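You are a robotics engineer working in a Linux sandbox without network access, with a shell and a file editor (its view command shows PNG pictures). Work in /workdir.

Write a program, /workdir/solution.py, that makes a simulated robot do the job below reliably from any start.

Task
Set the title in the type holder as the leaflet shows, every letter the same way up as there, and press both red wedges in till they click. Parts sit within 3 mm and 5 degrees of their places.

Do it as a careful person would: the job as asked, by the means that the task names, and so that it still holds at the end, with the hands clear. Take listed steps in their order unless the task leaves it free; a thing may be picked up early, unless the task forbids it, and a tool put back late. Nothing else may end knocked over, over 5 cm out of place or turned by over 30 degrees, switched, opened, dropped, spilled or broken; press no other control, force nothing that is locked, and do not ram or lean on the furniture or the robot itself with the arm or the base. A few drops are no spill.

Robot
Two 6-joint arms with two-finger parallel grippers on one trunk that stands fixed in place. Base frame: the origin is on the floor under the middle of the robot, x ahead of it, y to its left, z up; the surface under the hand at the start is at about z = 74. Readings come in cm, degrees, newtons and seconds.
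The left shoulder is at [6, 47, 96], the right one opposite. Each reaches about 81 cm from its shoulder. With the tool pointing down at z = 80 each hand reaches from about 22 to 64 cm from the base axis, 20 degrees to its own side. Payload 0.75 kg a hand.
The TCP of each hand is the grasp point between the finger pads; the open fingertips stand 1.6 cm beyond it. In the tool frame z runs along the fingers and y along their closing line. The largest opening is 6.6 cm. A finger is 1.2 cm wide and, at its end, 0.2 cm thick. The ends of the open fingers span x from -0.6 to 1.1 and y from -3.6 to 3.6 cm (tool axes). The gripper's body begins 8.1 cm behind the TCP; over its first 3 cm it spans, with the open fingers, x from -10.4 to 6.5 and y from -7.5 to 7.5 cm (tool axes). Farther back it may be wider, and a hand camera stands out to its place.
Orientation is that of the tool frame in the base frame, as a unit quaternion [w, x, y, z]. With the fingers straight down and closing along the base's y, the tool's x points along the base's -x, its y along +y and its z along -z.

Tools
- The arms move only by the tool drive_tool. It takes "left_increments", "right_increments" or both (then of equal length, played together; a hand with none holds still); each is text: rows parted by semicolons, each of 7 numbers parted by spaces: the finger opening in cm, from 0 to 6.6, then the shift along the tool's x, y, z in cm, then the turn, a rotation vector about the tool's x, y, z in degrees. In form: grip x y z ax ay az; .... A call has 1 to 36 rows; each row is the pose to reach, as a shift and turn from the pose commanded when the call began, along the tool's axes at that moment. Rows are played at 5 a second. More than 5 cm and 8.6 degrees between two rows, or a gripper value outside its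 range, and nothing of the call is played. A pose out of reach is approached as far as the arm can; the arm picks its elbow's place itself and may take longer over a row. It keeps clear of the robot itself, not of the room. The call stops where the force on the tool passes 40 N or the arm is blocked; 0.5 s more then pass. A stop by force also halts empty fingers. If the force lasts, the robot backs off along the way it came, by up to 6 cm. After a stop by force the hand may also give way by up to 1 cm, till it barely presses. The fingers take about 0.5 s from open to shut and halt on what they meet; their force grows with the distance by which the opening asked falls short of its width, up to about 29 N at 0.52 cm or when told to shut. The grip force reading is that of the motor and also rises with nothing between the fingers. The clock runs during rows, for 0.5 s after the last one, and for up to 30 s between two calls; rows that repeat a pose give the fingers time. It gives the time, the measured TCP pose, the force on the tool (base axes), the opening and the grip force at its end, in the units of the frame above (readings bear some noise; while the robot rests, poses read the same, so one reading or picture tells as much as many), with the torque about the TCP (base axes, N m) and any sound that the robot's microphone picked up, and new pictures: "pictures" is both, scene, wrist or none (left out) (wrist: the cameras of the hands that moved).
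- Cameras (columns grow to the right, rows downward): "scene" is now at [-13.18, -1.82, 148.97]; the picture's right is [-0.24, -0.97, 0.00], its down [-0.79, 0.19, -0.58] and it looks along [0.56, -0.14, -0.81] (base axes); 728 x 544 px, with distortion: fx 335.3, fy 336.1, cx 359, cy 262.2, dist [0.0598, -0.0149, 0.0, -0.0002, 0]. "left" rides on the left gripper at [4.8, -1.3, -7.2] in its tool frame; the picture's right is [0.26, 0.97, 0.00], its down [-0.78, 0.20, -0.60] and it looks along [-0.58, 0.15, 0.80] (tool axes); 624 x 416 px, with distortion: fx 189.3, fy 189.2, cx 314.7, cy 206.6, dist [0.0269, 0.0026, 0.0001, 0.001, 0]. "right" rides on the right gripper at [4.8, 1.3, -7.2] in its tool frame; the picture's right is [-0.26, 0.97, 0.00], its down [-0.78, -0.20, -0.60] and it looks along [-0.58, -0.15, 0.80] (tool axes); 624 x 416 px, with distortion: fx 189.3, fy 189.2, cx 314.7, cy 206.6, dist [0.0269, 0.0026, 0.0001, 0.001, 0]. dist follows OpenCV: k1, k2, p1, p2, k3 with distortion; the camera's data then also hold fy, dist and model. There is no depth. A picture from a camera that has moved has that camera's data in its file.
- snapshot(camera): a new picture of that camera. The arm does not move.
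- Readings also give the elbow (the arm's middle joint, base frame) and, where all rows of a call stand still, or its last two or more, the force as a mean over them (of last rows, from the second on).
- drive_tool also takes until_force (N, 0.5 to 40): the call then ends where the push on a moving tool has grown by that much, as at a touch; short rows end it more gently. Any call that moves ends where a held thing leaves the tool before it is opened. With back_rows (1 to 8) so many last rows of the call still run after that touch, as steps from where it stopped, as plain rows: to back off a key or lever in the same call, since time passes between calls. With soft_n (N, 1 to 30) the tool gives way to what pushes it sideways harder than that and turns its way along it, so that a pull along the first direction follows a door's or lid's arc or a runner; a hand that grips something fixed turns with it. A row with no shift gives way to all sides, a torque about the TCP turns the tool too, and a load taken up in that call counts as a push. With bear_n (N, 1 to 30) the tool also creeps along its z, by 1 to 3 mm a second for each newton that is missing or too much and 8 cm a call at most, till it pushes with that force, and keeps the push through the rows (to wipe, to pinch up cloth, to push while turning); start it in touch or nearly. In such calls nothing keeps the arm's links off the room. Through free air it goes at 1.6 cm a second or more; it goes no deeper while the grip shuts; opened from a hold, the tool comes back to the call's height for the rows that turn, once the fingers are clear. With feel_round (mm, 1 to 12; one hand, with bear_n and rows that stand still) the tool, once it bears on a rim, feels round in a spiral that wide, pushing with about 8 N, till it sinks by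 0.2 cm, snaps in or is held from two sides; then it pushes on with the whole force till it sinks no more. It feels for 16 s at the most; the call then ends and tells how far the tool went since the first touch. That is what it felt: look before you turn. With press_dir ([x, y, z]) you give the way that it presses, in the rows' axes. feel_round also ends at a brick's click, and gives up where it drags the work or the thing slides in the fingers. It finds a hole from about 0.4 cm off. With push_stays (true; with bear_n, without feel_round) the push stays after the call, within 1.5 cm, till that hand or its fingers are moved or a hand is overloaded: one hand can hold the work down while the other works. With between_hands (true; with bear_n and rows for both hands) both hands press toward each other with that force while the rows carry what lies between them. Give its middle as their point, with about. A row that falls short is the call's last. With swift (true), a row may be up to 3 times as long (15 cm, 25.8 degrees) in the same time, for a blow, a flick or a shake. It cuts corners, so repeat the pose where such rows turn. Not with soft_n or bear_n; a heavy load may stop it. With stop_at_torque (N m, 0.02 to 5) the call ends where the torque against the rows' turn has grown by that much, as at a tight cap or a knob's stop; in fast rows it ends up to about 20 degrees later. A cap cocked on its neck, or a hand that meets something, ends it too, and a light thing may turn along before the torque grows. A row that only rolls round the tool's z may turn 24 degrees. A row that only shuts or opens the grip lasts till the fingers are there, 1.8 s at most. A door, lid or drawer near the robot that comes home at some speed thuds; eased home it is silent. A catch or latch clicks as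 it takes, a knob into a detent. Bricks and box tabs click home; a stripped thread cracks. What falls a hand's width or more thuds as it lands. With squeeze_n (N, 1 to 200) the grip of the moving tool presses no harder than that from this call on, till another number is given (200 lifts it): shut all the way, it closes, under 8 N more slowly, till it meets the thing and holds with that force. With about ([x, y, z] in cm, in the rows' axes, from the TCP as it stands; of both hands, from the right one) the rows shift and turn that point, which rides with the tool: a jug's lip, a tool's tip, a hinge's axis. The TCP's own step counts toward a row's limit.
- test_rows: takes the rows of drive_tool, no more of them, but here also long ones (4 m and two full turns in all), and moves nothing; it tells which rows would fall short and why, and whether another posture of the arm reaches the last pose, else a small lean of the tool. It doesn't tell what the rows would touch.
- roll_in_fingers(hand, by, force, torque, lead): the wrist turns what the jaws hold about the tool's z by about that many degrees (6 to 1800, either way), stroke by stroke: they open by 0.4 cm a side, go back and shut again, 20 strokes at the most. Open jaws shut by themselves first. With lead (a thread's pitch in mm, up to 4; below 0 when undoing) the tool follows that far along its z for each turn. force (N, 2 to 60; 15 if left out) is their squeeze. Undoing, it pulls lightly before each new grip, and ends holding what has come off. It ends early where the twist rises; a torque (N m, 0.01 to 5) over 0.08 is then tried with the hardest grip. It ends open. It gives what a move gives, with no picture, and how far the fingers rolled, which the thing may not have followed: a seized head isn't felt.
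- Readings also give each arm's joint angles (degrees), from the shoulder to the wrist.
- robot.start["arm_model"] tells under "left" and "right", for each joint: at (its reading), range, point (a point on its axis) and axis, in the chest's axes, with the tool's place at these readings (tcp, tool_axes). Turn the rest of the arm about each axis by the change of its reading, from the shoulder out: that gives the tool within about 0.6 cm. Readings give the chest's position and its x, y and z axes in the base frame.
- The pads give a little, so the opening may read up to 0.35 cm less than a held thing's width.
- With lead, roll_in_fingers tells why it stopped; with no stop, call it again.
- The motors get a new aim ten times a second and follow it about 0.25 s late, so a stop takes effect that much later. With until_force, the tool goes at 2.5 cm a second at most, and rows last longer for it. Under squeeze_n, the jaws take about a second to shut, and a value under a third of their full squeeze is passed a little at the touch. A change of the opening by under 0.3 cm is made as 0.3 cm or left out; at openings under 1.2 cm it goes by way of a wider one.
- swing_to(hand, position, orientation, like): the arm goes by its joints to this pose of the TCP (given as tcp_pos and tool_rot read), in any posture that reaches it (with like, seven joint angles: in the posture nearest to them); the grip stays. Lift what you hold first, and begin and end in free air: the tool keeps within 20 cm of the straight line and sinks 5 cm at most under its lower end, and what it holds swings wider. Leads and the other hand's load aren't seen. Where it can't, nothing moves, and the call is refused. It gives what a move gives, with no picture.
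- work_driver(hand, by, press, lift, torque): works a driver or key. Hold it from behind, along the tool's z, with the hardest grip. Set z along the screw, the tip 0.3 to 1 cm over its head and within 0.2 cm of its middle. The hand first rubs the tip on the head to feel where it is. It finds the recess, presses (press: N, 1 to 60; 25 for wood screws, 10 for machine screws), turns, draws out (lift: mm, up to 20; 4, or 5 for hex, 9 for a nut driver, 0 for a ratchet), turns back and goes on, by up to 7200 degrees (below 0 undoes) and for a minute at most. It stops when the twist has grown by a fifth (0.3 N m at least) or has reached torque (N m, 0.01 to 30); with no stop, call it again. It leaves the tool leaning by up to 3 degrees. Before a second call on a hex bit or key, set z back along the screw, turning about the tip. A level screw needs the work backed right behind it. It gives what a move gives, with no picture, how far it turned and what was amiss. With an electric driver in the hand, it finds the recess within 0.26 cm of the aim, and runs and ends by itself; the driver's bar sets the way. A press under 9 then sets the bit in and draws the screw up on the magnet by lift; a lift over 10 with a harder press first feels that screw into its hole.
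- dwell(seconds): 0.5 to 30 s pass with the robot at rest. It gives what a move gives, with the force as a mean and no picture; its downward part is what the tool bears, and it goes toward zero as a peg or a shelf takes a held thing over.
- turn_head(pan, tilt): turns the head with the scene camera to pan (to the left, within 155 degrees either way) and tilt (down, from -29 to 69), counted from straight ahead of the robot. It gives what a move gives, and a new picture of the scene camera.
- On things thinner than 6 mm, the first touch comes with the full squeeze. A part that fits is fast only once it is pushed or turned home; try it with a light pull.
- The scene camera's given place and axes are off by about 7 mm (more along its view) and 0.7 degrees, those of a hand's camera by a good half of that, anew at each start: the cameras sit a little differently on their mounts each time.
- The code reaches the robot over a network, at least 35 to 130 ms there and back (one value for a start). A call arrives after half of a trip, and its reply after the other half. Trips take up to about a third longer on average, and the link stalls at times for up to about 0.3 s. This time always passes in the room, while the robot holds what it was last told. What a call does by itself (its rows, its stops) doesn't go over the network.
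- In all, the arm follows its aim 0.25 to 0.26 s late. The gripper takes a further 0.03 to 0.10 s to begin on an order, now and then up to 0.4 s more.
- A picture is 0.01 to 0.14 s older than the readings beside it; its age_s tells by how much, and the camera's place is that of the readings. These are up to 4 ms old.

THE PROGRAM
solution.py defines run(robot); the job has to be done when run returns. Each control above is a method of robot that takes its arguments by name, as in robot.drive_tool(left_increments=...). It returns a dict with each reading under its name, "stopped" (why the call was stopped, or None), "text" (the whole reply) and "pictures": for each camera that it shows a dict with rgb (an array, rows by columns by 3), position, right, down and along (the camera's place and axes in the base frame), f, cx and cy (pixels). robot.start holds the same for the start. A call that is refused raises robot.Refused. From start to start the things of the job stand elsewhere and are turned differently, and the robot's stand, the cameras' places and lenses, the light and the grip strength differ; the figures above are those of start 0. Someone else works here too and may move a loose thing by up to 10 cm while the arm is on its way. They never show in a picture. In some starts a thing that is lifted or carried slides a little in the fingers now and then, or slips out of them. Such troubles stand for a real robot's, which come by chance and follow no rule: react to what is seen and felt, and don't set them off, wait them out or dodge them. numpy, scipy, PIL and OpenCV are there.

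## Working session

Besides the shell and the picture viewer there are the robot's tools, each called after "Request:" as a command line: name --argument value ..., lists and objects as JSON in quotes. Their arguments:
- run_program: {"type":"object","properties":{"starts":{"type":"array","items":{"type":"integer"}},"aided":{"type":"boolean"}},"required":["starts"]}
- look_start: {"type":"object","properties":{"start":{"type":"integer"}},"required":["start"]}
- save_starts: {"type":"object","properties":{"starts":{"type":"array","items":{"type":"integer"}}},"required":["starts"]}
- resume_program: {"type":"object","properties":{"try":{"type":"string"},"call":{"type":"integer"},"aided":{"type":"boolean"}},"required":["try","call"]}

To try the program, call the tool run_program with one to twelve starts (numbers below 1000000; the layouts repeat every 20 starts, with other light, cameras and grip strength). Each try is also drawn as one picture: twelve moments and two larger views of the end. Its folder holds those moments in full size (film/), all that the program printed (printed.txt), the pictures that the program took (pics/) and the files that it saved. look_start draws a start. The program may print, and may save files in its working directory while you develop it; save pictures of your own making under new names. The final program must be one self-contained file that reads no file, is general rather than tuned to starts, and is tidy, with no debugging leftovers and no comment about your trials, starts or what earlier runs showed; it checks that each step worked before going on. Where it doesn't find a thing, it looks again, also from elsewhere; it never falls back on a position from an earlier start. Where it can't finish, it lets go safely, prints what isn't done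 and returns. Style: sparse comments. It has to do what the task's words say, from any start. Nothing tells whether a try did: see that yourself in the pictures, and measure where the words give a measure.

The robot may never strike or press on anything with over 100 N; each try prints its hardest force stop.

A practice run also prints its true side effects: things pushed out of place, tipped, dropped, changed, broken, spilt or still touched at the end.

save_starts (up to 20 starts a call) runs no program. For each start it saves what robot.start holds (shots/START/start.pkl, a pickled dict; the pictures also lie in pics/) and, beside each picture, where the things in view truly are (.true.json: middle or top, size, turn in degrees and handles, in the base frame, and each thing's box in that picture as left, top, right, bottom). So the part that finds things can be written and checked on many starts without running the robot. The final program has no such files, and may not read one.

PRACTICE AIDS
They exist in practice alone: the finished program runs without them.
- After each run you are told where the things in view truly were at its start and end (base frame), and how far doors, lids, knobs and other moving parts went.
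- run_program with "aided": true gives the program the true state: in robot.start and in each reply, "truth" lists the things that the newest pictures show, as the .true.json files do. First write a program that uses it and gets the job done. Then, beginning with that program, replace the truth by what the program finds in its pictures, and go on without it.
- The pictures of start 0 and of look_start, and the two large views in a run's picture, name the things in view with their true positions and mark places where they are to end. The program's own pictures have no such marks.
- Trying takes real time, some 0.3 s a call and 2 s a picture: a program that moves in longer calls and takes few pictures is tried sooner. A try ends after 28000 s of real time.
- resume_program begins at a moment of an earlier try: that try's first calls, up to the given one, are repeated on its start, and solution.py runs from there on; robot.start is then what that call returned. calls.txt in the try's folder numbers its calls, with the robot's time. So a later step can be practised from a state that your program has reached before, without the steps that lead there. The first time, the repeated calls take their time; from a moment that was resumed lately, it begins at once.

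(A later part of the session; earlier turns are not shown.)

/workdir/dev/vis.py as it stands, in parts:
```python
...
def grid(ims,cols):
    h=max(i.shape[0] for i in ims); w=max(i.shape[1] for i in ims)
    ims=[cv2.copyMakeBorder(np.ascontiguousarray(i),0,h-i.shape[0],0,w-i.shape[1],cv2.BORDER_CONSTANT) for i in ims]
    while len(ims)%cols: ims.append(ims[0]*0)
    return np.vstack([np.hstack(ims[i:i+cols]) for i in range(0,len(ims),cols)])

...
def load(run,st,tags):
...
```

View /workdir/v/a.png

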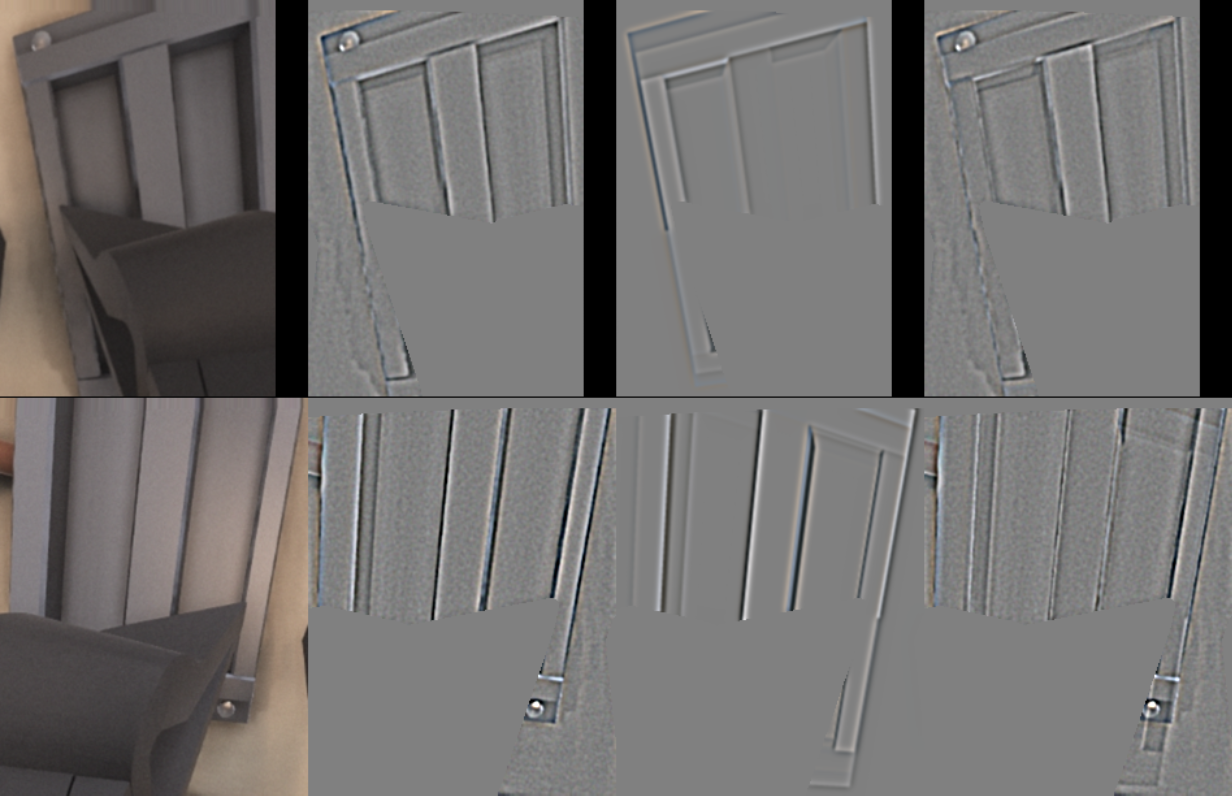

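```bash
cd /workdir && cat dev/lib0.py && ls dev runs
```

```text
import numpy as np, pickle, time, os, sys, cv2
from scipy.spatial.transform import Rotation as Rot
np.set_printoptions(suppress=True,linewidth=200)
def quat(q): return Rot.from_quat([q[1],q[2],q[3],q[0]]).as_matrix()
def rv(v): return Rot.from_rotvec(np.radians(v)).as_matrix()
def logr(R): return Rot.from_matrix(R).as_rotvec(degrees=True)
def pose(p=(0,0,0),R=np.eye(3)):
    T=np.eye(4); T[:3,:3]=R; T[:3,3]=p; return T
inv=np.linalg.inv
DOWN=np.diag([-1.,1,-1])
def tool(yaw,lean): return rv([0,0,yaw])@DOWN@rv([0,lean,0])
J=[0,1,3,4,5,6]
class Kin:
    def __init__(s,start,side):
        m=start['arm_model'][side]
        s.at=np.array(m['at'])[J]; s.pt=np.array(m['point'])[J]+[0,0,96.]; s.ax=np.array(m['axis'])[J]
        s.ax/=np.linalg.norm(s.ax,axis=1)[:,None]
        s.range=np.array(m['range'])[J]
        s.T0=pose(np.array(m['tcp'])+[0,0,96.],Rot.from_matrix(np.array(m['tool_axes']).T).as_matrix())
    def fk(s,q,jac=False):
        T=np.eye(4); A=[];P=[]
        for a,p,d in zip(s.ax,s.pt,q-s.at):
            A.append(T[:3,:3]@a); P.append(T[:3,:3]@p+T[:3,3])
            R=cv2.Rodrigues(a*np.radians(d))[0]; T=T@pose(p-R@p,R)
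        T=T@s.T0
        if not jac: return T
        A=np.array(A)
        return T,np.vstack([np.radians(np.cross(A,T[:3,3]-np.array(P))).T,A.T])
    def ik(s,T,q):
        q=np.array(q,float)
        for i in range(60):
            F,Jm=s.fk(q,True)
            e=np.r_[T[:3,3]-F[:3,3],logr(T[:3,:3]@F[:3,:3].T)]
            if np.abs(e).max()<1e-4: return q
            d=np.linalg.solve(Jm.T@Jm+1e-6*np.eye(6),Jm.T@e)
            q+=d*min(1,20/np.abs(d).max()); q[2]=max(q[2],14)
        return None
LOG=[]
def say(*a): print(*a,file=open('log.txt','a'))
class Arm:
    def __init__(s,robot,side):
        s.r=robot; s.side=side; s.last=robot.start; s.kin=Kin(robot.start,side)
        s.cmd=s.read(); s.grip=6.6
    def read(s): return pose(s.last[s.side+'_tcp_pos'],quat(s.last[s.side+'_tool_rot']))
    def q(s): return np.array(s.last[s.side+'_joint angles'])[J]
    def note(s,tag):
        M=s.read(); qc=s.kin.ik(s.cmd,s.q())
        extra=[(k,v) for k,v in s.last.items() if ' ' in k and not any(w in k for w in ('joint angles','chest','head pan','mean force','joints allow'))]
        say(tag,s.side[0],'t',s.last['time_s'],'cmd',s.cmd[:3,3].round(2),'err',(M-s.cmd)[:3,3].round(2),'dq',None if qc is None else (s.q()-qc).round(1),'F',s.last[s.side+'_ft_force'],'g',s.last[s.side+'_finger_gap'],s.last['stopped'] or '',extra or '')
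        LOG.append(dict(tag=tag,side=s.side,cmd=s.cmd.copy(),qc=qc,reply=s.last))
    def swing(s,T,tag=''):
        q=s.kin.ik(T,s.q()); assert q is not None
        x,y,z,w=Rot.from_matrix(T[:3,:3]).as_quat()
        s.last=s.r.swing_to(hand=s.side,position=[float(v) for v in T[:3,3]],orientation=[float(v) for v in (w,x,y,z)],like=[float(v) for v in np.insert(q,2,0)])
        s.cmd=T.copy(); s.note('swing'+tag)
    def go(s,T,grip=None,step=2.0,turn=6,hold=2,pictures=None,tag='',**kw):
        if grip is not None: s.grip=grip
        if s.kin.ik(T,s.q()) is None: print('unreachable',T[:3,3]); return
        D=inv(s.cmd)@T; d=D[:3,3]; a=logr(D[:3,:3])
        n=int(max(1,np.ceil(np.linalg.norm(d)/step),np.ceil(np.linalg.norm(a)/turn)))
        n=min(n,36-hold)
        rows=['%.2f '%s.grip+' '.join('%.4f'%v for v in np.r_[d,a]*min(1,(i+1)/n)) for i in range(n+hold)]
        if pictures: kw['pictures']=pictures
        s.last=s.r.drive_tool(**{s.side+'_increments':';'.join(rows)},**kw)
        s.cmd=T.copy()
        s.note(tag)
        if s.last['stopped'] or 'out of reach' in s.last['text']: s.cmd=s.read()
        return s.last
dev:
an1.py
ex2.py
ex3.py
fi1.py
fi2.py
fi3.py
fing.pkl
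geo.py
ho1.py
hold.pkl
lib0.py
m.py
vis.py

runs:
002_start0
003_start0
003_start5
004_start0
004_start12
004_start3
004_start5
004_start8
004_start9
```

```bash
cd /workdir && cat dev/vis.py && cat dev/ho1.py && cat dev/m.py
```

```text
import numpy as np, cv2
from scipy.spatial.transform import Rotation as Rot
from scipy.spatial import ConvexHull
from lib0 import pose, rv, logr, inv, quat

def apply(T,P): return np.asarray(P,float)@T[:3,:3].T+T[:3,3]
def twist(v): return pose(v[:3],rv(v[3:]))
def untwist(T): return np.r_[T[:3,3],logr(T[:3,:3])]

class View:
    def __init__(s,pic):
        s.K=np.array([[pic['f'],0,pic['cx']],[0,pic.get('fy',pic['f']),pic['cy']],[0,0,1.]])
        h,w=pic['rgb'].shape[:2]
        mx,my=cv2.initUndistortRectifyMap(s.K,np.array(pic.get('dist',np.zeros(5)),float),None,s.K,(w,h),cv2.CV_32FC1)
        s.img=cv2.remap(pic['rgb'].astype(np.float32),mx,my,cv2.INTER_CUBIC,borderMode=cv2.BORDER_REPLICATE)
        s.free=((mx>1)&(my>1)&(mx<w-2)&(my<h-2)).astype(np.uint8)
        s.read=pose(pic['position'],Rot.from_matrix(np.array([pic['right'],pic['down'],pic['along']]).T).as_matrix())
    def project(s,P):
        return P[:,:2]/P[:,2:]*s.K[[0,1],[0,1]]+s.K[:2,2]

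def clip_near(P,near=0.6):
    if P[:,2].min()>=near: return P
    out=[]
    for a,b in zip(P,np.roll(P,-1,0)):
        if a[2]>=near: out.append(a)
        if (a[2]-near)*(b[2]-near)<0: out.append(a+(b-a)*(near-a[2])/(b[2]-a[2]))
    return np.array(out).reshape(-1,3)

def face(P,toward,key):
    P=np.array(P,float); n=np.cross(P-P.mean(0),np.roll(P,-1,0)-P.mean(0)).sum(0); n/=np.linalg.norm(n)
    return (P,n if n@toward>0 else -n,key)

def rect(x0,x1,y0,y1,z): return np.array([[x0,y0,z],[x1,y0,z],[x1,y1,z],[x0,y1,z]],float)
def band(A,B,key,sign=1):
    c=(A.mean(0)+B.mean(0))/2; out=[]
    for i in range(len(A)):
        j=(i+1)%len(A); P=np.array([A[i],A[j],B[j],B[i]])
        out.append(face(P,sign*(P.mean(0)-c)*[1,1,0],(key,i)))
    return out
UP=np.array([0,0,1.])
SS=4
def fit(view,faces,X,free=None,prior=None,levels=((4,4),(2,4),(1,5)),psf=0.8,extra=None,debug=None,ring=0):
    """X: object -> camera. prior: (X0, info) on the twist in object axes."""
    free=view.free if free is None else free
    keys={}
    for f in faces: keys.setdefault(f[2],len(keys)+1)
    F=len(keys)+1; paint=np.array([0]+[keys[f[2]] for f in faces])
    allP=np.vstack([f[0] for f in faces])
    H=np.zeros((6,6)); quality=0; out=None
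    for k,n in levels:
        C=apply(X,allP); C=C[C[:,2]>0.6]
        if len(C)<3: return X,H,0,None
        uv=view.project(C); m=6*k+2
        h,w=free.shape
        x0,y0=np.maximum(uv.min(0)-m,0).astype(int); x1,y1=np.minimum(uv.max(0)+m,(w,h)).astype(int)
        W,Hh=(x1-x0)//k,(y1-y0)//k
        if W<6 or Hh<6: continue
        sl=np.s_[y0:y0+Hh*k,x0:x0+W*k]
        I=cv2.resize(view.img[sl],(W,Hh),interpolation=cv2.INTER_AREA)
        M=(cv2.resize(free[sl].astype(np.float32),(W,Hh),interpolation=cv2.INTER_AREA)>0.99).astype(np.float32)
        if M.sum()<20: continue
        g=lambda a,s:cv2.GaussianBlur(a,(0,0),s).reshape(Hh,W,-1)
        M3=M[...,None]; n1,n2=g(M,0.7)+1e-6,g(M,2.5)+1e-6
        def dog(a):
            a=a*M3
            return g(a,0.7)/n1-g(a,2.5)/n2
        BI=dog(I)
        u,v=np.meshgrid(x0+k*(np.arange(W)+.5)-.5,y0+k*(np.arange(Hh)+.5)-.5)
        ray=np.dstack([(u-view.K[0,2])/view.K[0,0],(v-view.K[1,2])/view.K[1,1],np.ones_like(u)])
        cell=((np.arange(Hh*SS)//SS*W)[:,None]+np.arange(W*SS)//SS).astype(np.int32)
        def raster(faces,X):
            lab=np.zeros((Hh*SS,W*SS),np.uint8); planes=np.zeros((len(faces)+1,3))
            eye=inv(X)[:3,3]
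            for i,(P,nrm,key) in enumerate(faces):
                if (eye-P[0])@nrm<=0: continue
                C=clip_near(apply(X,P))
                if len(C)<3: continue
                q=((view.project(C)-[x0,y0]+.5)/k*SS-.5)
                cv2.fillPoly(lab,[np.round(q*16).astype(np.int32)],i+1,8,4)
                nc=X[:3,:3]@nrm; planes[i+1]=nc/(nc@C[0])
            return lab,planes
        def cover(lab,used):
            idx=np.zeros(256,np.int32); idx[used]=np.arange(len(used)); idx=idx[paint]
            A=np.bincount((cell*len(used)+idx[lab]).ravel(),minlength=W*Hh*len(used)).reshape(Hh,W,-1).astype(np.float32)/SS**2
            return g(A,psf/k) if psf/k>0.3 else A
        wt=None
        for it in range(n):
            lab,planes=raster(faces,X)
            used=np.unique(paint[np.bincount(lab.ravel(),minlength=len(paint))>0])
            if len(used)<2: break
            A=cover(lab,used); BA=dog(A)
            sel=(M>0)&(np.abs(BA).max(2)>0.02)
            if sel.sum()<20: break
            a=BA[sel]; b=BI[sel]
            for rep in range(2):
                ww=np.ones(len(a),np.float32) if wt is None else wt[sel]
                c=np.linalg.solve((a.T*ww)@a+0.02*np.eye(len(used)),(a.T*ww)@b)
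                BP=(BA@c).astype(np.float32); r=BI-BP
                gx=cv2.Sobel(BP,-1,1,0,ksize=3)/8; gy=cv2.Sobel(BP,-1,0,1,ksize=3)/8
                energy=g((gx**2+gy**2).sum(2)*M,1.5)[...,0]+3.0
                miss=g((r**2).sum(2)*M,1.5)[...,0]/energy
                wt=1/(1+miss/1.0)
            l=lab[SS//2::SS,SS//2::SS]
            iz=cv2.dilate((planes[l]*ray).sum(2).clip(0,1).astype(np.float32),np.ones((5,5),np.uint8))
            sel&=(iz>1e-3)&(cv2.erode(M,np.ones((3,3),np.uint8))>0)
            rr=ray[sel]; z=1/iz[sel]; Pc=rr*z[:,None]; Po=apply(inv(X),Pc)
            du=np.c_[np.ones(len(z)),np.zeros(len(z)),-rr[:,0]]*(view.K[0,0]/k/z)[:,None]@X[:3,:3]
            dv=np.c_[np.zeros(len(z)),np.ones(len(z)),-rr[:,1]]*(view.K[1,1]/k/z)[:,None]@X[:3,:3]
            du=np.c_[du,np.radians(np.cross(Po,du))]; dv=np.c_[dv,np.radians(np.cross(Po,dv))]
            Jm=-(gx[sel][:,:,None]*du[:,None]+gy[sel][:,:,None]*dv[:,None])
            if extra and k==1 and it==n-1:
                E=[(dog(cover(raster(fa,X)[0],used))@c-dog(cover(raster(fb,X)[0],used))@c)[sel]/d for fa,fb,d in extra]
                Jm=np.concatenate([Jm,np.stack(E,2)],2)
            ww=np.repeat((wt/energy)[sel],3)*0.08
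            Jm=Jm.reshape(-1,Jm.shape[2])
            Hf=(Jm.T*ww)@Jm; gf=(Jm.T*ww)@r[sel].ravel()
            out=(Hf,gf); H=Hf[:6,:6]; gr=gf[:6]
            Hp=np.diag([1,1,1,.02,.02,.02])*0.3
            if prior is not None:
                Hp=Hp+prior[1]; gr=gr+prior[1]@untwist(inv(X)@prior[0])
            d=np.linalg.solve(H+Hp,gr)
            ws=(1/energy)[sel]
            quality=float((ws*(BI[sel]*BP[sel]).sum(1)).sum()/np.sqrt((ws*(BI[sel]**2).sum(1)).sum()*(ws*(BP[sel]**2).sum(1)).sum()+1e-9))
            if debug is not None: debug[:]=[I,BI*M3,BP*M3,r*M3]
            if not(extra and k==1 and it==n-1): X=X@twist(d)
    return X,H,quality,out

def overlay(view,faces,X,sc=2,img=None,col=(0,255,0)):
    if img is None: img=cv2.resize(view.img.clip(0,255).astype(np.uint8)[...,::-1],None,fx=sc,fy=sc,interpolation=cv2.INTER_CUBIC)
    eye=inv(X)[:3,3]
    for P,n,key in faces:
        if (eye-P[0])@n<=0: continue
        C=clip_near(apply(X,P))
        if len(C)>2: cv2.polylines(img,[np.round(((view.project(C)+.5)*sc-.5)*16).astype(np.int32)],True,col,1,cv2.LINE_AA,4)
    return img
def grid(ims,cols):
    h=max(i.shape[0] for i in ims); w=max(i.shape[1] for i in ims)
    ims=[cv2.copyMakeBorder(np.ascontiguousarray(i),0,h-i.shape[0],0,w-i.shape[1],cv2.BORDER_CONSTANT) for i in ims]
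    while len(ims)%cols: ims.append(ims[0]*0)
    return np.vstack([np.hstack(ims[i:i+cols]) for i in range(0,len(ims),cols)])

def holder_faces(a=8.8,b=4.6,h0=0.6,h1=1.4,e=7.55,l=6.35,x0=0.9,x1=3.5,c=0.15,bw=4.5):
    F=band(rect(-b,b,-a,a,0),rect(-b,b,-a,a,h0),'plate')
    for s in (-1,1): F.append(face(rect(-b,b,0,s*a,h0),UP,('ear',s)))
    F+=band(rect(-bw,bw,-e,e,h0),rect(-bw,bw,-e,e,h1),'out')
    for s in (-1,1):
        lo,hi=sorted((s*x0,s*x1))
        F.append(face(rect(lo,hi,-l,l,h0),UP,('floor',s)))
        F+=band(rect(lo,hi,-l,l,h0),rect(lo,hi,-l,l,h1-c),('in',s),-1)
        F+=band(rect(lo,hi,-l,l,h1-c),rect(lo-c,hi+c,-l-c,l+c,h1),('ch',s),-1)
    F.append(face(rect(c-x0,x0-c,-l-c,l+c,h1),UP,'mid'))
    for s in (-1,1):
        F.append(face(rect(s*(x1+c),s*bw,-l-c,l+c,h1),UP,('side',s)))
        F.append(face(rect(-bw,bw,s*(l+c),s*e,h1),UP,('end',s)))
    return F

def mount(sg):
    a=np.array([-0.5768,0.1532*sg,0.8024]); r=np.array([0.2565*sg,0.9665,0]); a/=np.linalg.norm(a); r-=a*(r@a); r/=np.linalg.norm(r)
    return pose([4.82,-1.31*sg,-7.2],np.c_[r,np.cross(a,r),a])
BLADE=np.array([(-.17,.01,1.6),(.81,.01,1.6),(-.17,.19,1.6),(.81,.19,1.6),(-2.69,.72,-5.4),(-2.59,.72,-5.8),(-2.29,.72,-6),(2.02,1.86,-4.3),(2.02,2.75,-4.3),(-2.69,1.5,-5.4)])
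KNUCKLE=np.array([(1.67+1.07*np.cos(a),u,-5.01+1.07*np.sin(a)) for a in np.radians([80,55,30,5,-20,-45,-70,180]) for u in (1.86,2.65)])
ROOT=np.array([(x,u,z) for x,u0 in ((-1.8,.7),(2.2,1.3)) for u in (u0,3.2) for z in (-5.6,-8)])
def outline(view,X,P):
    C=apply(X,P); C[:,2]=C[:,2].clip(.3); uv=view.project(C)
    return uv[cv2.convexHull(uv.astype(np.float32),returnPoints=False)[:,0]]
def hide(view,free,X,P,margin=2):
    q=np.round(outline(view,X,P).clip(-9000,9000)).astype(np.int32)
    cv2.fillPoly(free,[q],0); cv2.polylines(free,[q],True,0,2*margin+1)
def finger(P,gap,sg): return np.c_[P[:,0],sg*(gap/2+P[:,1]),P[:,2]]
def hide_fingers(view,C,gap):
    for sg in (-1,1):
        hide(view,view.free,inv(C),finger(BLADE,gap,sg),2)
        hide(view,view.free,inv(C),finger(np.vstack([KNUCKLE,ROOT,BLADE[4:]]),gap,sg),3)
import pickle
_F=pickle.load(open('/workdir/dev/fing.pkl','rb'))[1]
def load(run,st,tags):
    out=[]
    for l in pickle.load(open(f'/workdir/runs/{run}_start{st}/log.pkl','rb')):
        r=l['reply']; s=l['side']
        if l['tag'] in tags and r.get('pictures'):
            v=View(r['pictures'][s]); c=_F[(st,s)]; C=mount(1 if s=='left' else -1); C=pose(C[:3,3]+c[:3],rv(c[3:])@C[:3,:3])
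            v.C=C; v.M=pose(r[s+'_tcp_pos'],quat(r[s+'_tool_rot'])); v.T=v.M@C; v.side=s; v.l=l; v.q=np.array(r[s+'_joint angles'])[[0,1,3,4,5,6]]
            v.gap=r[s+'_finger_gap']; hide_fingers(v,C,v.gap); out.append(v)
    return out

def ortho(view,X,half,res):
    """Picture of the plane z=0 of frame X (frame -> camera); rows run along x, columns along y."""
    x,y=np.meshgrid(np.arange(-half[0],half[0]+1e-6,res),np.arange(-half[1],half[1]+1e-6,res),indexing='ij')
    C=apply(X,np.c_[x.ravel(),y.ravel(),0*x.ravel()]); front=C[:,2]>0.5; C[~front,2]=1
    uv=view.project(C).reshape(*x.shape,2).astype(np.float32)
    ok=cv2.remap(view.free,uv[...,0],uv[...,1],cv2.INTER_NEAREST)*front.reshape(x.shape)
    return cv2.remap(view.img,uv[...,0],uv[...,1],cv2.INTER_LINEAR),ok.astype(np.float32)
def warmth(img): return np.log((img[...,0].clip(0)+8)/(img[...,2].clip(0)+8))
def seek_holder(view,X,reach=4,turns=(-6,-3,0,3,6),res=0.2):
    best=(-1,None)
    x,y=np.meshgrid(np.arange(-6,6.01,res),np.arange(-10.4,10.41,res),indexing='ij')
    d=np.maximum(np.abs(x)-4.7,np.abs(y)-8.9)
    inner=(d<0).astype(np.float32); outer=((d>0)&(d<1.3)).astype(np.float32)
    for a in turns:
        Y=X@pose((0,0,1.0),rv([0,0,a]))
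        img,ok=ortho(view,Y,(6+reach,10.4+reach),res)
        w=warmth(img); cut=np.percentile(w[ok>0],[8,60]) if ok.sum()>200 else (0,1)
        grey=np.clip((cut.mean()-w)/(np.ptp(cut)/4+1e-3),-1,1)*ok
        c=lambda a,t:cv2.matchTemplate(a.astype(np.float32),t,cv2.TM_CCORR)
        sc=c(grey,inner)/(c(ok,inner)+200)-c(grey,outer)/(c(ok,outer)+100)
        i,j=np.unravel_index(sc.argmax(),sc.shape)
        if sc[i,j]>best[0]: best=(sc[i,j],Y@pose((i*res-reach,j*res-reach,-1.0)))
    return best
def tied(faces): return [(P,n,0) for P,n,k in faces]
import sys; sys.path.insert(0,'dev')
from lib0 import *; from vis import *
V=load('003',0,('holder',))+load('003',5,('holder',)); 
keys='a b h0 h1 e l x0 x1 c bw'.split(); p=np.array([8.9,4.7,.6,1.4,7.55,6.35,.95,3.55,.15,4.6])
W=pose([49.5,-3.3,74])
HF=holder_faces(*p)
for v in V:
    X0=inv(v.T)@W
    sc,X=seek_holder(v,X0)
    v.X,H,q,_=fit(v,tied(HF),X,prior=(X,np.diag([1,1,1,.1,.1,.1])),levels=((4,6),(2,5)))
    v.X,H,v.ql,_=fit(v,HF,v.X,levels=((2,5),(1,5)))
for it in range(5):
    HF=holder_faces(*p); A=np.eye(len(p))*3; g=np.zeros(len(p))
    ex=[(holder_faces(*(p+.04*np.eye(len(p))[k])),holder_faces(*(p-.04*np.eye(len(p))[k])),.08) for k in range(len(p))]
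    for v in V:
        v.X,H,v.ql,(Hf,gf)=fit(v,HF,v.X,levels=((1,4),),extra=ex)
        if v.ql<0.6: continue
        K=Hf[6:,:6]@inv(Hf[:6,:6]+np.eye(6)*.01); A+=Hf[6:,6:]-K@Hf[:6,6:]; g+=gf[6:]-K@gf[:6]
    A[0,0]+=1e5; p=p+np.linalg.solve(A,g); print(dict(zip(keys,p.round(3).tolist())),np.round([v.ql for v in V],1))
for v in V: print(v.side,untwist(inv(W)@v.T@v.X).round(2),round(v.ql,2))
pickle.dump((p,[v.X for v in V]),open('dev/hold.pkl','wb'))
ims=[]
for v in (V[3],V[13]):
    d=[]; fit(v,holder_faces(*p),v.X,levels=((1,1),),debug=d); ims+=[d[0].clip(0,255).astype(np.uint8)[...,::-1]]+[(128+x*5).clip(0,255).astype(np.uint8)[...,::-1] for x in d[1:]]
cv2.imwrite('v/a.png',cv2.resize(grid(ims,4),None,fx=1.3,fy=1.3))
import sys, cv2, numpy as np
# m.py out scale cols files...   (prefix r: rotates by 180)
out,sc,cols=sys.argv[1],float(sys.argv[2]),int(sys.argv[3])
ims=[]
for f in sys.argv[4:]:
    rot=f.startswith('r:'); f=f[2:] if rot else f
    crop=None
    if '@' in f: f,c=f.split('@'); crop=[int(x) for x in c.split(',')]
    im=cv2.imread(f)
    if crop: im=im[crop[1]:crop[3],crop[0]:crop[2]]
    if rot: im=im[::-1,::-1]
    im=cv2.resize(im,None,fx=sc,fy=sc,interpolation=cv2.INTER_CUBIC)
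    cv2.putText(im,f.split('/')[-1][:-4],(5,18),0,.55,(0,255,255),1)
    ims.append(im)
h=max(i.shape[0] for i in ims); w=max(i.shape[1] for i in ims)
ims=[cv2.copyMakeBorder(i,0,h-i.shape[0],0,w-i.shape[1],cv2.BORDER_CONSTANT) for i in ims]
while len(ims)%cols: ims.append(ims[0]*0)
cv2.imwrite(out,np.vstack([np.hstack(ims[i:i+cols]) for i in range(0,len(ims),cols)]))
```

```bash
cd /workdir && cat dev/fi3.py && cat dev/ex2.py && ls runs/003_start0/pics | head -80 && ls runs/003_start0 runs/003_start0/film
```

```text
import sys; sys.path.insert(0,'dev')
from lib0 import *; from vis import *; from fi2 import mount
from scipy.optimize import least_squares
from scipy import ndimage as ndi, sparse
names='xa xb t xl xr ur cx cz cr uk xbase u0 uh xk ub zb xm um uh2'.split()
p0=np.array([-0.15,0.8,0.2,-1.45,2.3,2.0,2.3,-5.5,0.9,2.0,-0.7,0.0,0.0,2.5,2.0,-6.0,1.5,1.1,0.0])
def hulls(p):
    xa,xb,t,xl,xr,ur,cx,cz,cr,uk,xbase,u0,uh,xk,ub,zb,xm,um,uh2=p
    A=[(xa,u0,1.6),(xb,u0,1.6),(xa,t,1.6),(xb,t,1.6),(xl,uh,-5.4),(xl+.1,uh,-5.8),(xl+.4,uh,-6.),(xr,uh2,-4.3),(xr,ur,-4.3),(xl,1.5,-5.4),(xm,um,-1.5)]
    B=[(cx+cr*np.cos(a),u,cz+cr*np.sin(a)) for a in np.radians([80,55,30,5,-20,-45,-70,180]) for u in (uh2,uk)]
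    C=[(x,u,z) for x,z in ((xbase,-5.4),(xbase,-8),(xk,-8),(xk,zb)) for u in (uh,ub)]
    return np.array(A),np.array(B),np.array(C)
def sd(poly,q):
    e=np.roll(poly,-1,0)-poly; n=np.c_[e[:,1],-e[:,0]]/np.linalg.norm(e,axis=1)[:,None].clip(1e-9)
    return (q@n.T-(poly*n).sum(1)).max(1)
def proj(v,C,H,gap,sg):
    P=apply(inv(C),np.c_[H[:,0],sg*(gap/2+H[:,1]),H[:,2]]); P[:,2]=P[:,2].clip(.3); uv=v.project(P)
    return uv[cv2.convexHull(uv.astype(np.float32),returnPoints=False)[:,0]]
data=[]; cams=[]
for st in (0,5,3,8,9,12):
    L=[l for l in pickle.load(open(f'runs/004_start{st}/log.pkl','rb')) if l['tag']=='fingers']
    for s in ('right','left'):
        cams.append((st,s))
        for l in [l for l in L if l['side']==s][0:5:2]:
            v=View(l['reply']['pictures'][s]); g=v.img.mean(2)
            bg=np.median(g[300:380,300:320]); fg=np.median(g[330:380,60:150] if s=='right' else g[330:380,480:560])
            lab,n=ndi.label(g<(bg+fg)/2); pts=[]
            for k in range(1,n+1):
                m=lab==k
                if m[395].any() and m.sum()>5000:
                    c=max(cv2.findContours(m.astype(np.uint8),cv2.RETR_EXTERNAL,cv2.CHAIN_APPROX_NONE)[0],key=len)[:,0].astype(float)
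                    gs=cv2.GaussianBlur(g,(0,0),1); gx,gy=cv2.Sobel(gs,-1,1,0),cv2.Sobel(gs,-1,0,1)
                    ci=c.astype(int); nn=np.c_[gx[ci[:,1],ci[:,0]],gy[ci[:,1],ci[:,0]]]; nn/=np.linalg.norm(nn,axis=1)[:,None]+1e-9
                    t=np.arange(-3,3.1,.25); q=c[:,None]+t[:,None]*nn[:,None]
                    pr=ndi.map_coordinates(g,[q[...,1],q[...,0]],order=1,mode='nearest'); a,b=pr[:,:2].mean(1),pr[:,-2:].mean(1)
                    off=3.125-((pr-a[:,None])/(b-a+1e-6)[:,None]).sum(1)*.25
                    ok=(b>0.85*bg)&(c[:,1]<390)&(c[:,0]>60)&(c[:,0]<570)&(np.abs(off)<1.5)
                    pts.append((c+off[:,None]*nn)[ok])
            pts=np.vstack(pts); keep=(np.arange(len(pts))%6==0)|((np.abs(pts[:,0]-312)<90)&(pts[:,1]<235))
            data.append((len(cams)-1,v,l['reply'][s+'_finger_gap'],pts[keep]))
def res(x):
    p=x[:len(p0)]; c=x[len(p0):].reshape(-1,6); Hs=hulls(p); out=[]
    for ci,v,gap,pts in data:
        C=mount(1 if cams[ci][1]=='left' else -1); C=pose(C[:3,3]+c[ci,:3],rv(c[ci,3:])@C[:3,:3])
        out.append(np.min([sd(proj(v,C,H,gap,sg),pts) for H in Hs for sg in (-1,1)],0))
    return np.concatenate(out+[(c/[.3,.3,.3,.3,.3,.3]).ravel()*2,(p-p0)*2])
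n=len(p0)+6*len(cams); S=sparse.lil_matrix((len(res(np.r_[p0,np.zeros(6*len(cams))])),n)); i=0
for ci,v,gap,pts in data:
    S[i:i+len(pts),:len(p0)]=1; S[i:i+len(pts),len(p0)+6*ci:len(p0)+6*ci+6]=1; i+=len(pts)
for k in range(6*len(cams)): S[i+k,len(p0)+k]=1
for k in range(len(p0)): S[i+6*len(cams)+k,k]=1
x=np.r_[p0,np.zeros(6*len(cams))]
Sd=S.toarray()>0
for fs in [8]*5+[3]*5+[1]*8+[.5]*8:
    r=res(x); Jm=np.zeros((len(r),n))
    for k in range(len(p0)):
        d=np.zeros(n); d[k]=.01; Jm[:,k]=(res(x+d)-res(x-d))/.02
    for k in range(6):
        d=np.zeros(n); d[len(p0)+k::6]=.005; dr=(res(x+d)-res(x-d))/.01
        for c in range(len(p0)+k,n,6): Jm[:,c]=dr*Sd[:,c]
    w=1/(1+(r/fs)**2); w[-n:]=1
    H=(Jm.T*w)@Jm; x=x-np.linalg.solve(H+np.eye(n)*5,(Jm.T*w)@r)
print(dict(zip(names,x[:len(p0)].round(2).tolist()))); c=x[len(p0):].reshape(-1,6)
for k,cc in zip(cams,c): print(k,cc.round(2))
print(np.percentile(np.abs(res(x)),[50,75,90]))
pickle.dump((x[:len(p0)],dict(zip(cams,c))),open('dev/fing.pkl','wb'))
ims=[]
for ci,v,gap,pts in (data[6],data[8],data[21],data[23]):
    C=mount(1 if cams[ci][1]=='left' else -1); C=pose(C[:3,3]+c[ci,:3],rv(c[ci,3:])@C[:3,:3]); im=v.img.clip(0,255).astype(np.uint8)[...,::-1].copy()
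    for H in hulls(x[:len(p0)]):
        for sg in (-1,1): cv2.polylines(im,[np.round(proj(v,C,H,gap,sg)*16).astype(np.int32)],True,(0,255,0),1,cv2.LINE_AA,4)
    ims.append(im[130:])
cv2.imwrite('v/a.png',grid(ims,2))
def run(robot):
    rng=np.random.default_rng(1)
    A={s:Arm(robot,s) for s in ('left','right')}
    park=lambda sg:pose([32,sg*28,95],tool(sg*45,0))
    for s,sg in (('left',1),('right',-1)): A[s].go(park(sg),step=3); A[s].swing(park(sg))
    for s,sg in (('right',-1),('left',1)):
        a=A[s]
        gy=15 if sg>0 else -23
        for x,z,lean,yaw in ((44,92,25,90),(42,85,30,90),(50,84,30,90),(46,83,30,60),(46,88,-10,10)):
            a.go(pose([x,gy,z],tool(sg*yaw,lean)),grip=4,pictures='wrist',tag='galley')
        a.go(pose([46,sg*8,88],tool(sg*90,30)))
        for x,y,z,lean,yaw in ((47,3,88,30,90),(46,-1,84,35,90),(49,2,81,30,90),(46,0,80.5,30,90),(44,-2,82,35,90),(43,5,82,15,90),(46,5,83,35,120),(42,0,83,35,60),(40,3,84,-10,0),(42,-1,82,-20,-30)):
            a.go(pose([x,-3.3*(sg<0)+sg*y,z],tool(sg*yaw,lean)),grip=2.5 if z<82 else 5,pictures='wrist',tag='holder')
        T=pose([47,-3.3*(sg<0)+sg*2,82],tool(sg*90,30))
        a.go(T,grip=4)
        for i in range(24):
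            U=T.copy(); U[:3,3]+=rng.normal(size=3)*(0.6 if i<12 else 0.2)
            a.go(U,tag='small',pictures='wrist' if i%2 else None,hold=1)
        a.last=robot.dwell(seconds=5); a.note('dwell')
        a.go(pose([46,sg*8,90],tool(sg*90,30)))
        a.go(park(sg))
    A['right'].go(pose([33,-5,88],tool(0,0)),grip=2.5)
    A['left'].go(pose([33,12,90],tool(-90,-35)),grip=6.6,pictures='wrist',tag='side')
    A['right'].go(pose([33,-5,88],tool(-90,0)))
    A['left'].go(pose([33,12,90],tool(-90,-35)),grip=6.6,pictures='both',tag='side')
    pickle.dump(LOG,open('log.pkl','wb'))
000_left.json
000_left.png
000_right.json
000_right.png
000_scene.json
000_scene.png
006_right.json
006_right.png
007_right.json
007_right.png
009_right.json
009_right.png
010_right.json
010_right.png
011_right.json
011_right.png
014_right.json
014_right.png
016_right.json
016_right.png
017_right.json
017_right.png
018_right.json
018_right.png
019_right.json
019_right.png
021_right.json
021_right.png
022_right.json
022_right.png
023_right.json
023_right.png
025_right.json
025_right.png
026_right.json
026_right.png
031_right.json
031_right.png
033_right.json
033_right.png
035_right.json
035_right.png
038_right.json
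038_right.png
040_right.json
040_right.png
043_right.json
043_right.png
045_right.json
045_right.png
047_right.json
047_right.png
050_right.json
050_right.png
052_right.json
052_right.png
054_right.json
054_right.png
057_right.json
057_right.png
063_left.json
063_left.png
064_left.json
064_left.png
065_left.json
065_left.png
067_left.json
067_left.png
068_left.json
068_left.png
071_left.json
071_left.png
073_left.json
073_left.png
074_left.json
074_left.png
075_left.json
075_left.png
076_left.json
076_left.png
runs/003_start0:
calls.txt
film
film.png
log.pkl
pics
printed.txt
solution.py

runs/003_start0/film:
00_0s.png
01_11s.png
02_30s.png
03_43s.png
04_59s.png
05_71s.png
06_90s.png
07_101s.png
08_125s.png
09_140s.png
10_170s.png
11_175s.png
```

View /workdir/start0/pics/000_scene.png

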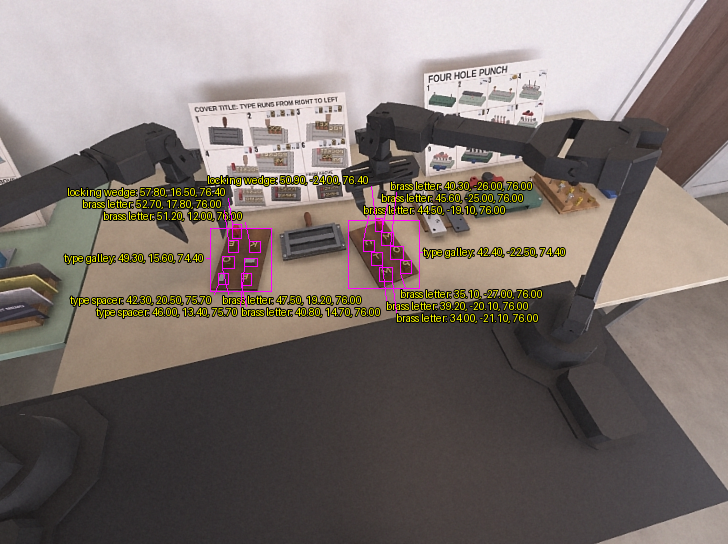

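```bash
cd /workdir && P=runs/003_start0/pics; python3 dev/m.py v/a.png 0.8 3 r:$P/006_right.png r:$P/007_right.png r:$P/009_right.png r:$P/014_right.png r:$P/016_right.png r:$P/017_right.png r:$P/018_right.png r:$P/019_right.png r:$P/021_right.png
```

```text
(no output)
```

View /workdir/v/a.png

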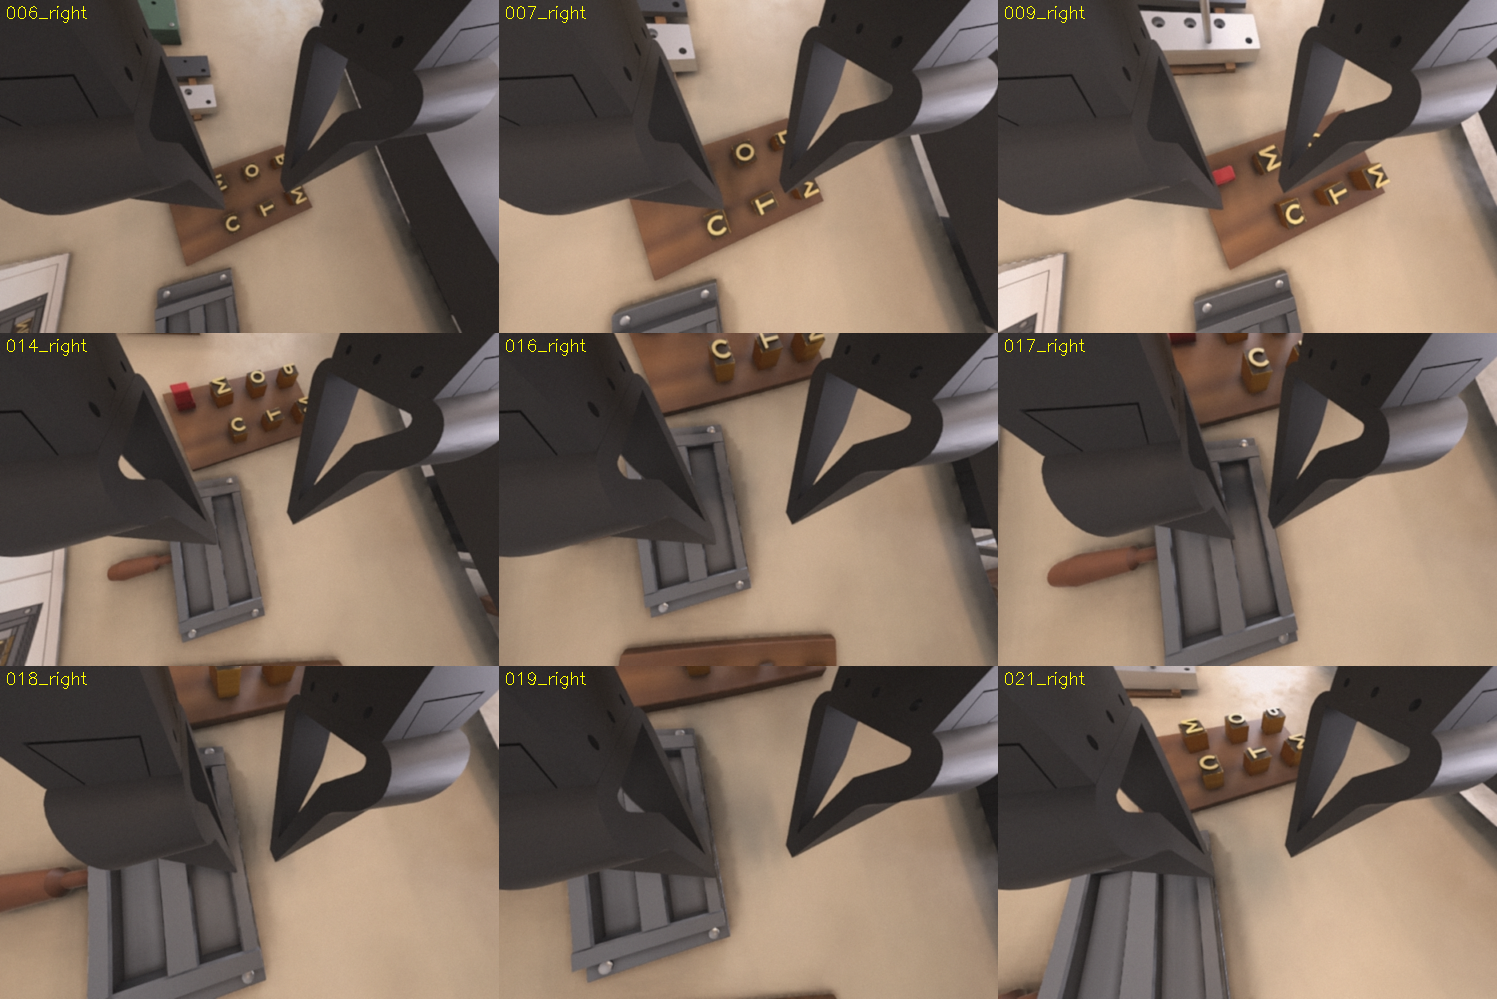

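```bash
cd /workdir && cat > dev/t1.py <<'E'
import sys; sys.path.insert(0,'dev')
from lib0 import *; from vis import *
V=load('003',0,('holder',))+load('003',5,('holder',))
ims=[cv2.putText(np.ascontiguousarray(cv2.resize(v.img.clip(0,255).astype(np.uint8)[::-1,::-1,::-1],None,fx=.32,fy=.32,interpolation=cv2.INTER_AREA)),str(i),(3,15),0,.5,(0,255,255)) for i,v in enumerate(V)]
cv2.imwrite('v/a.png',grid(ims,8)); print(len(V))
E
python3 dev/t1.py
```

```text
40
```

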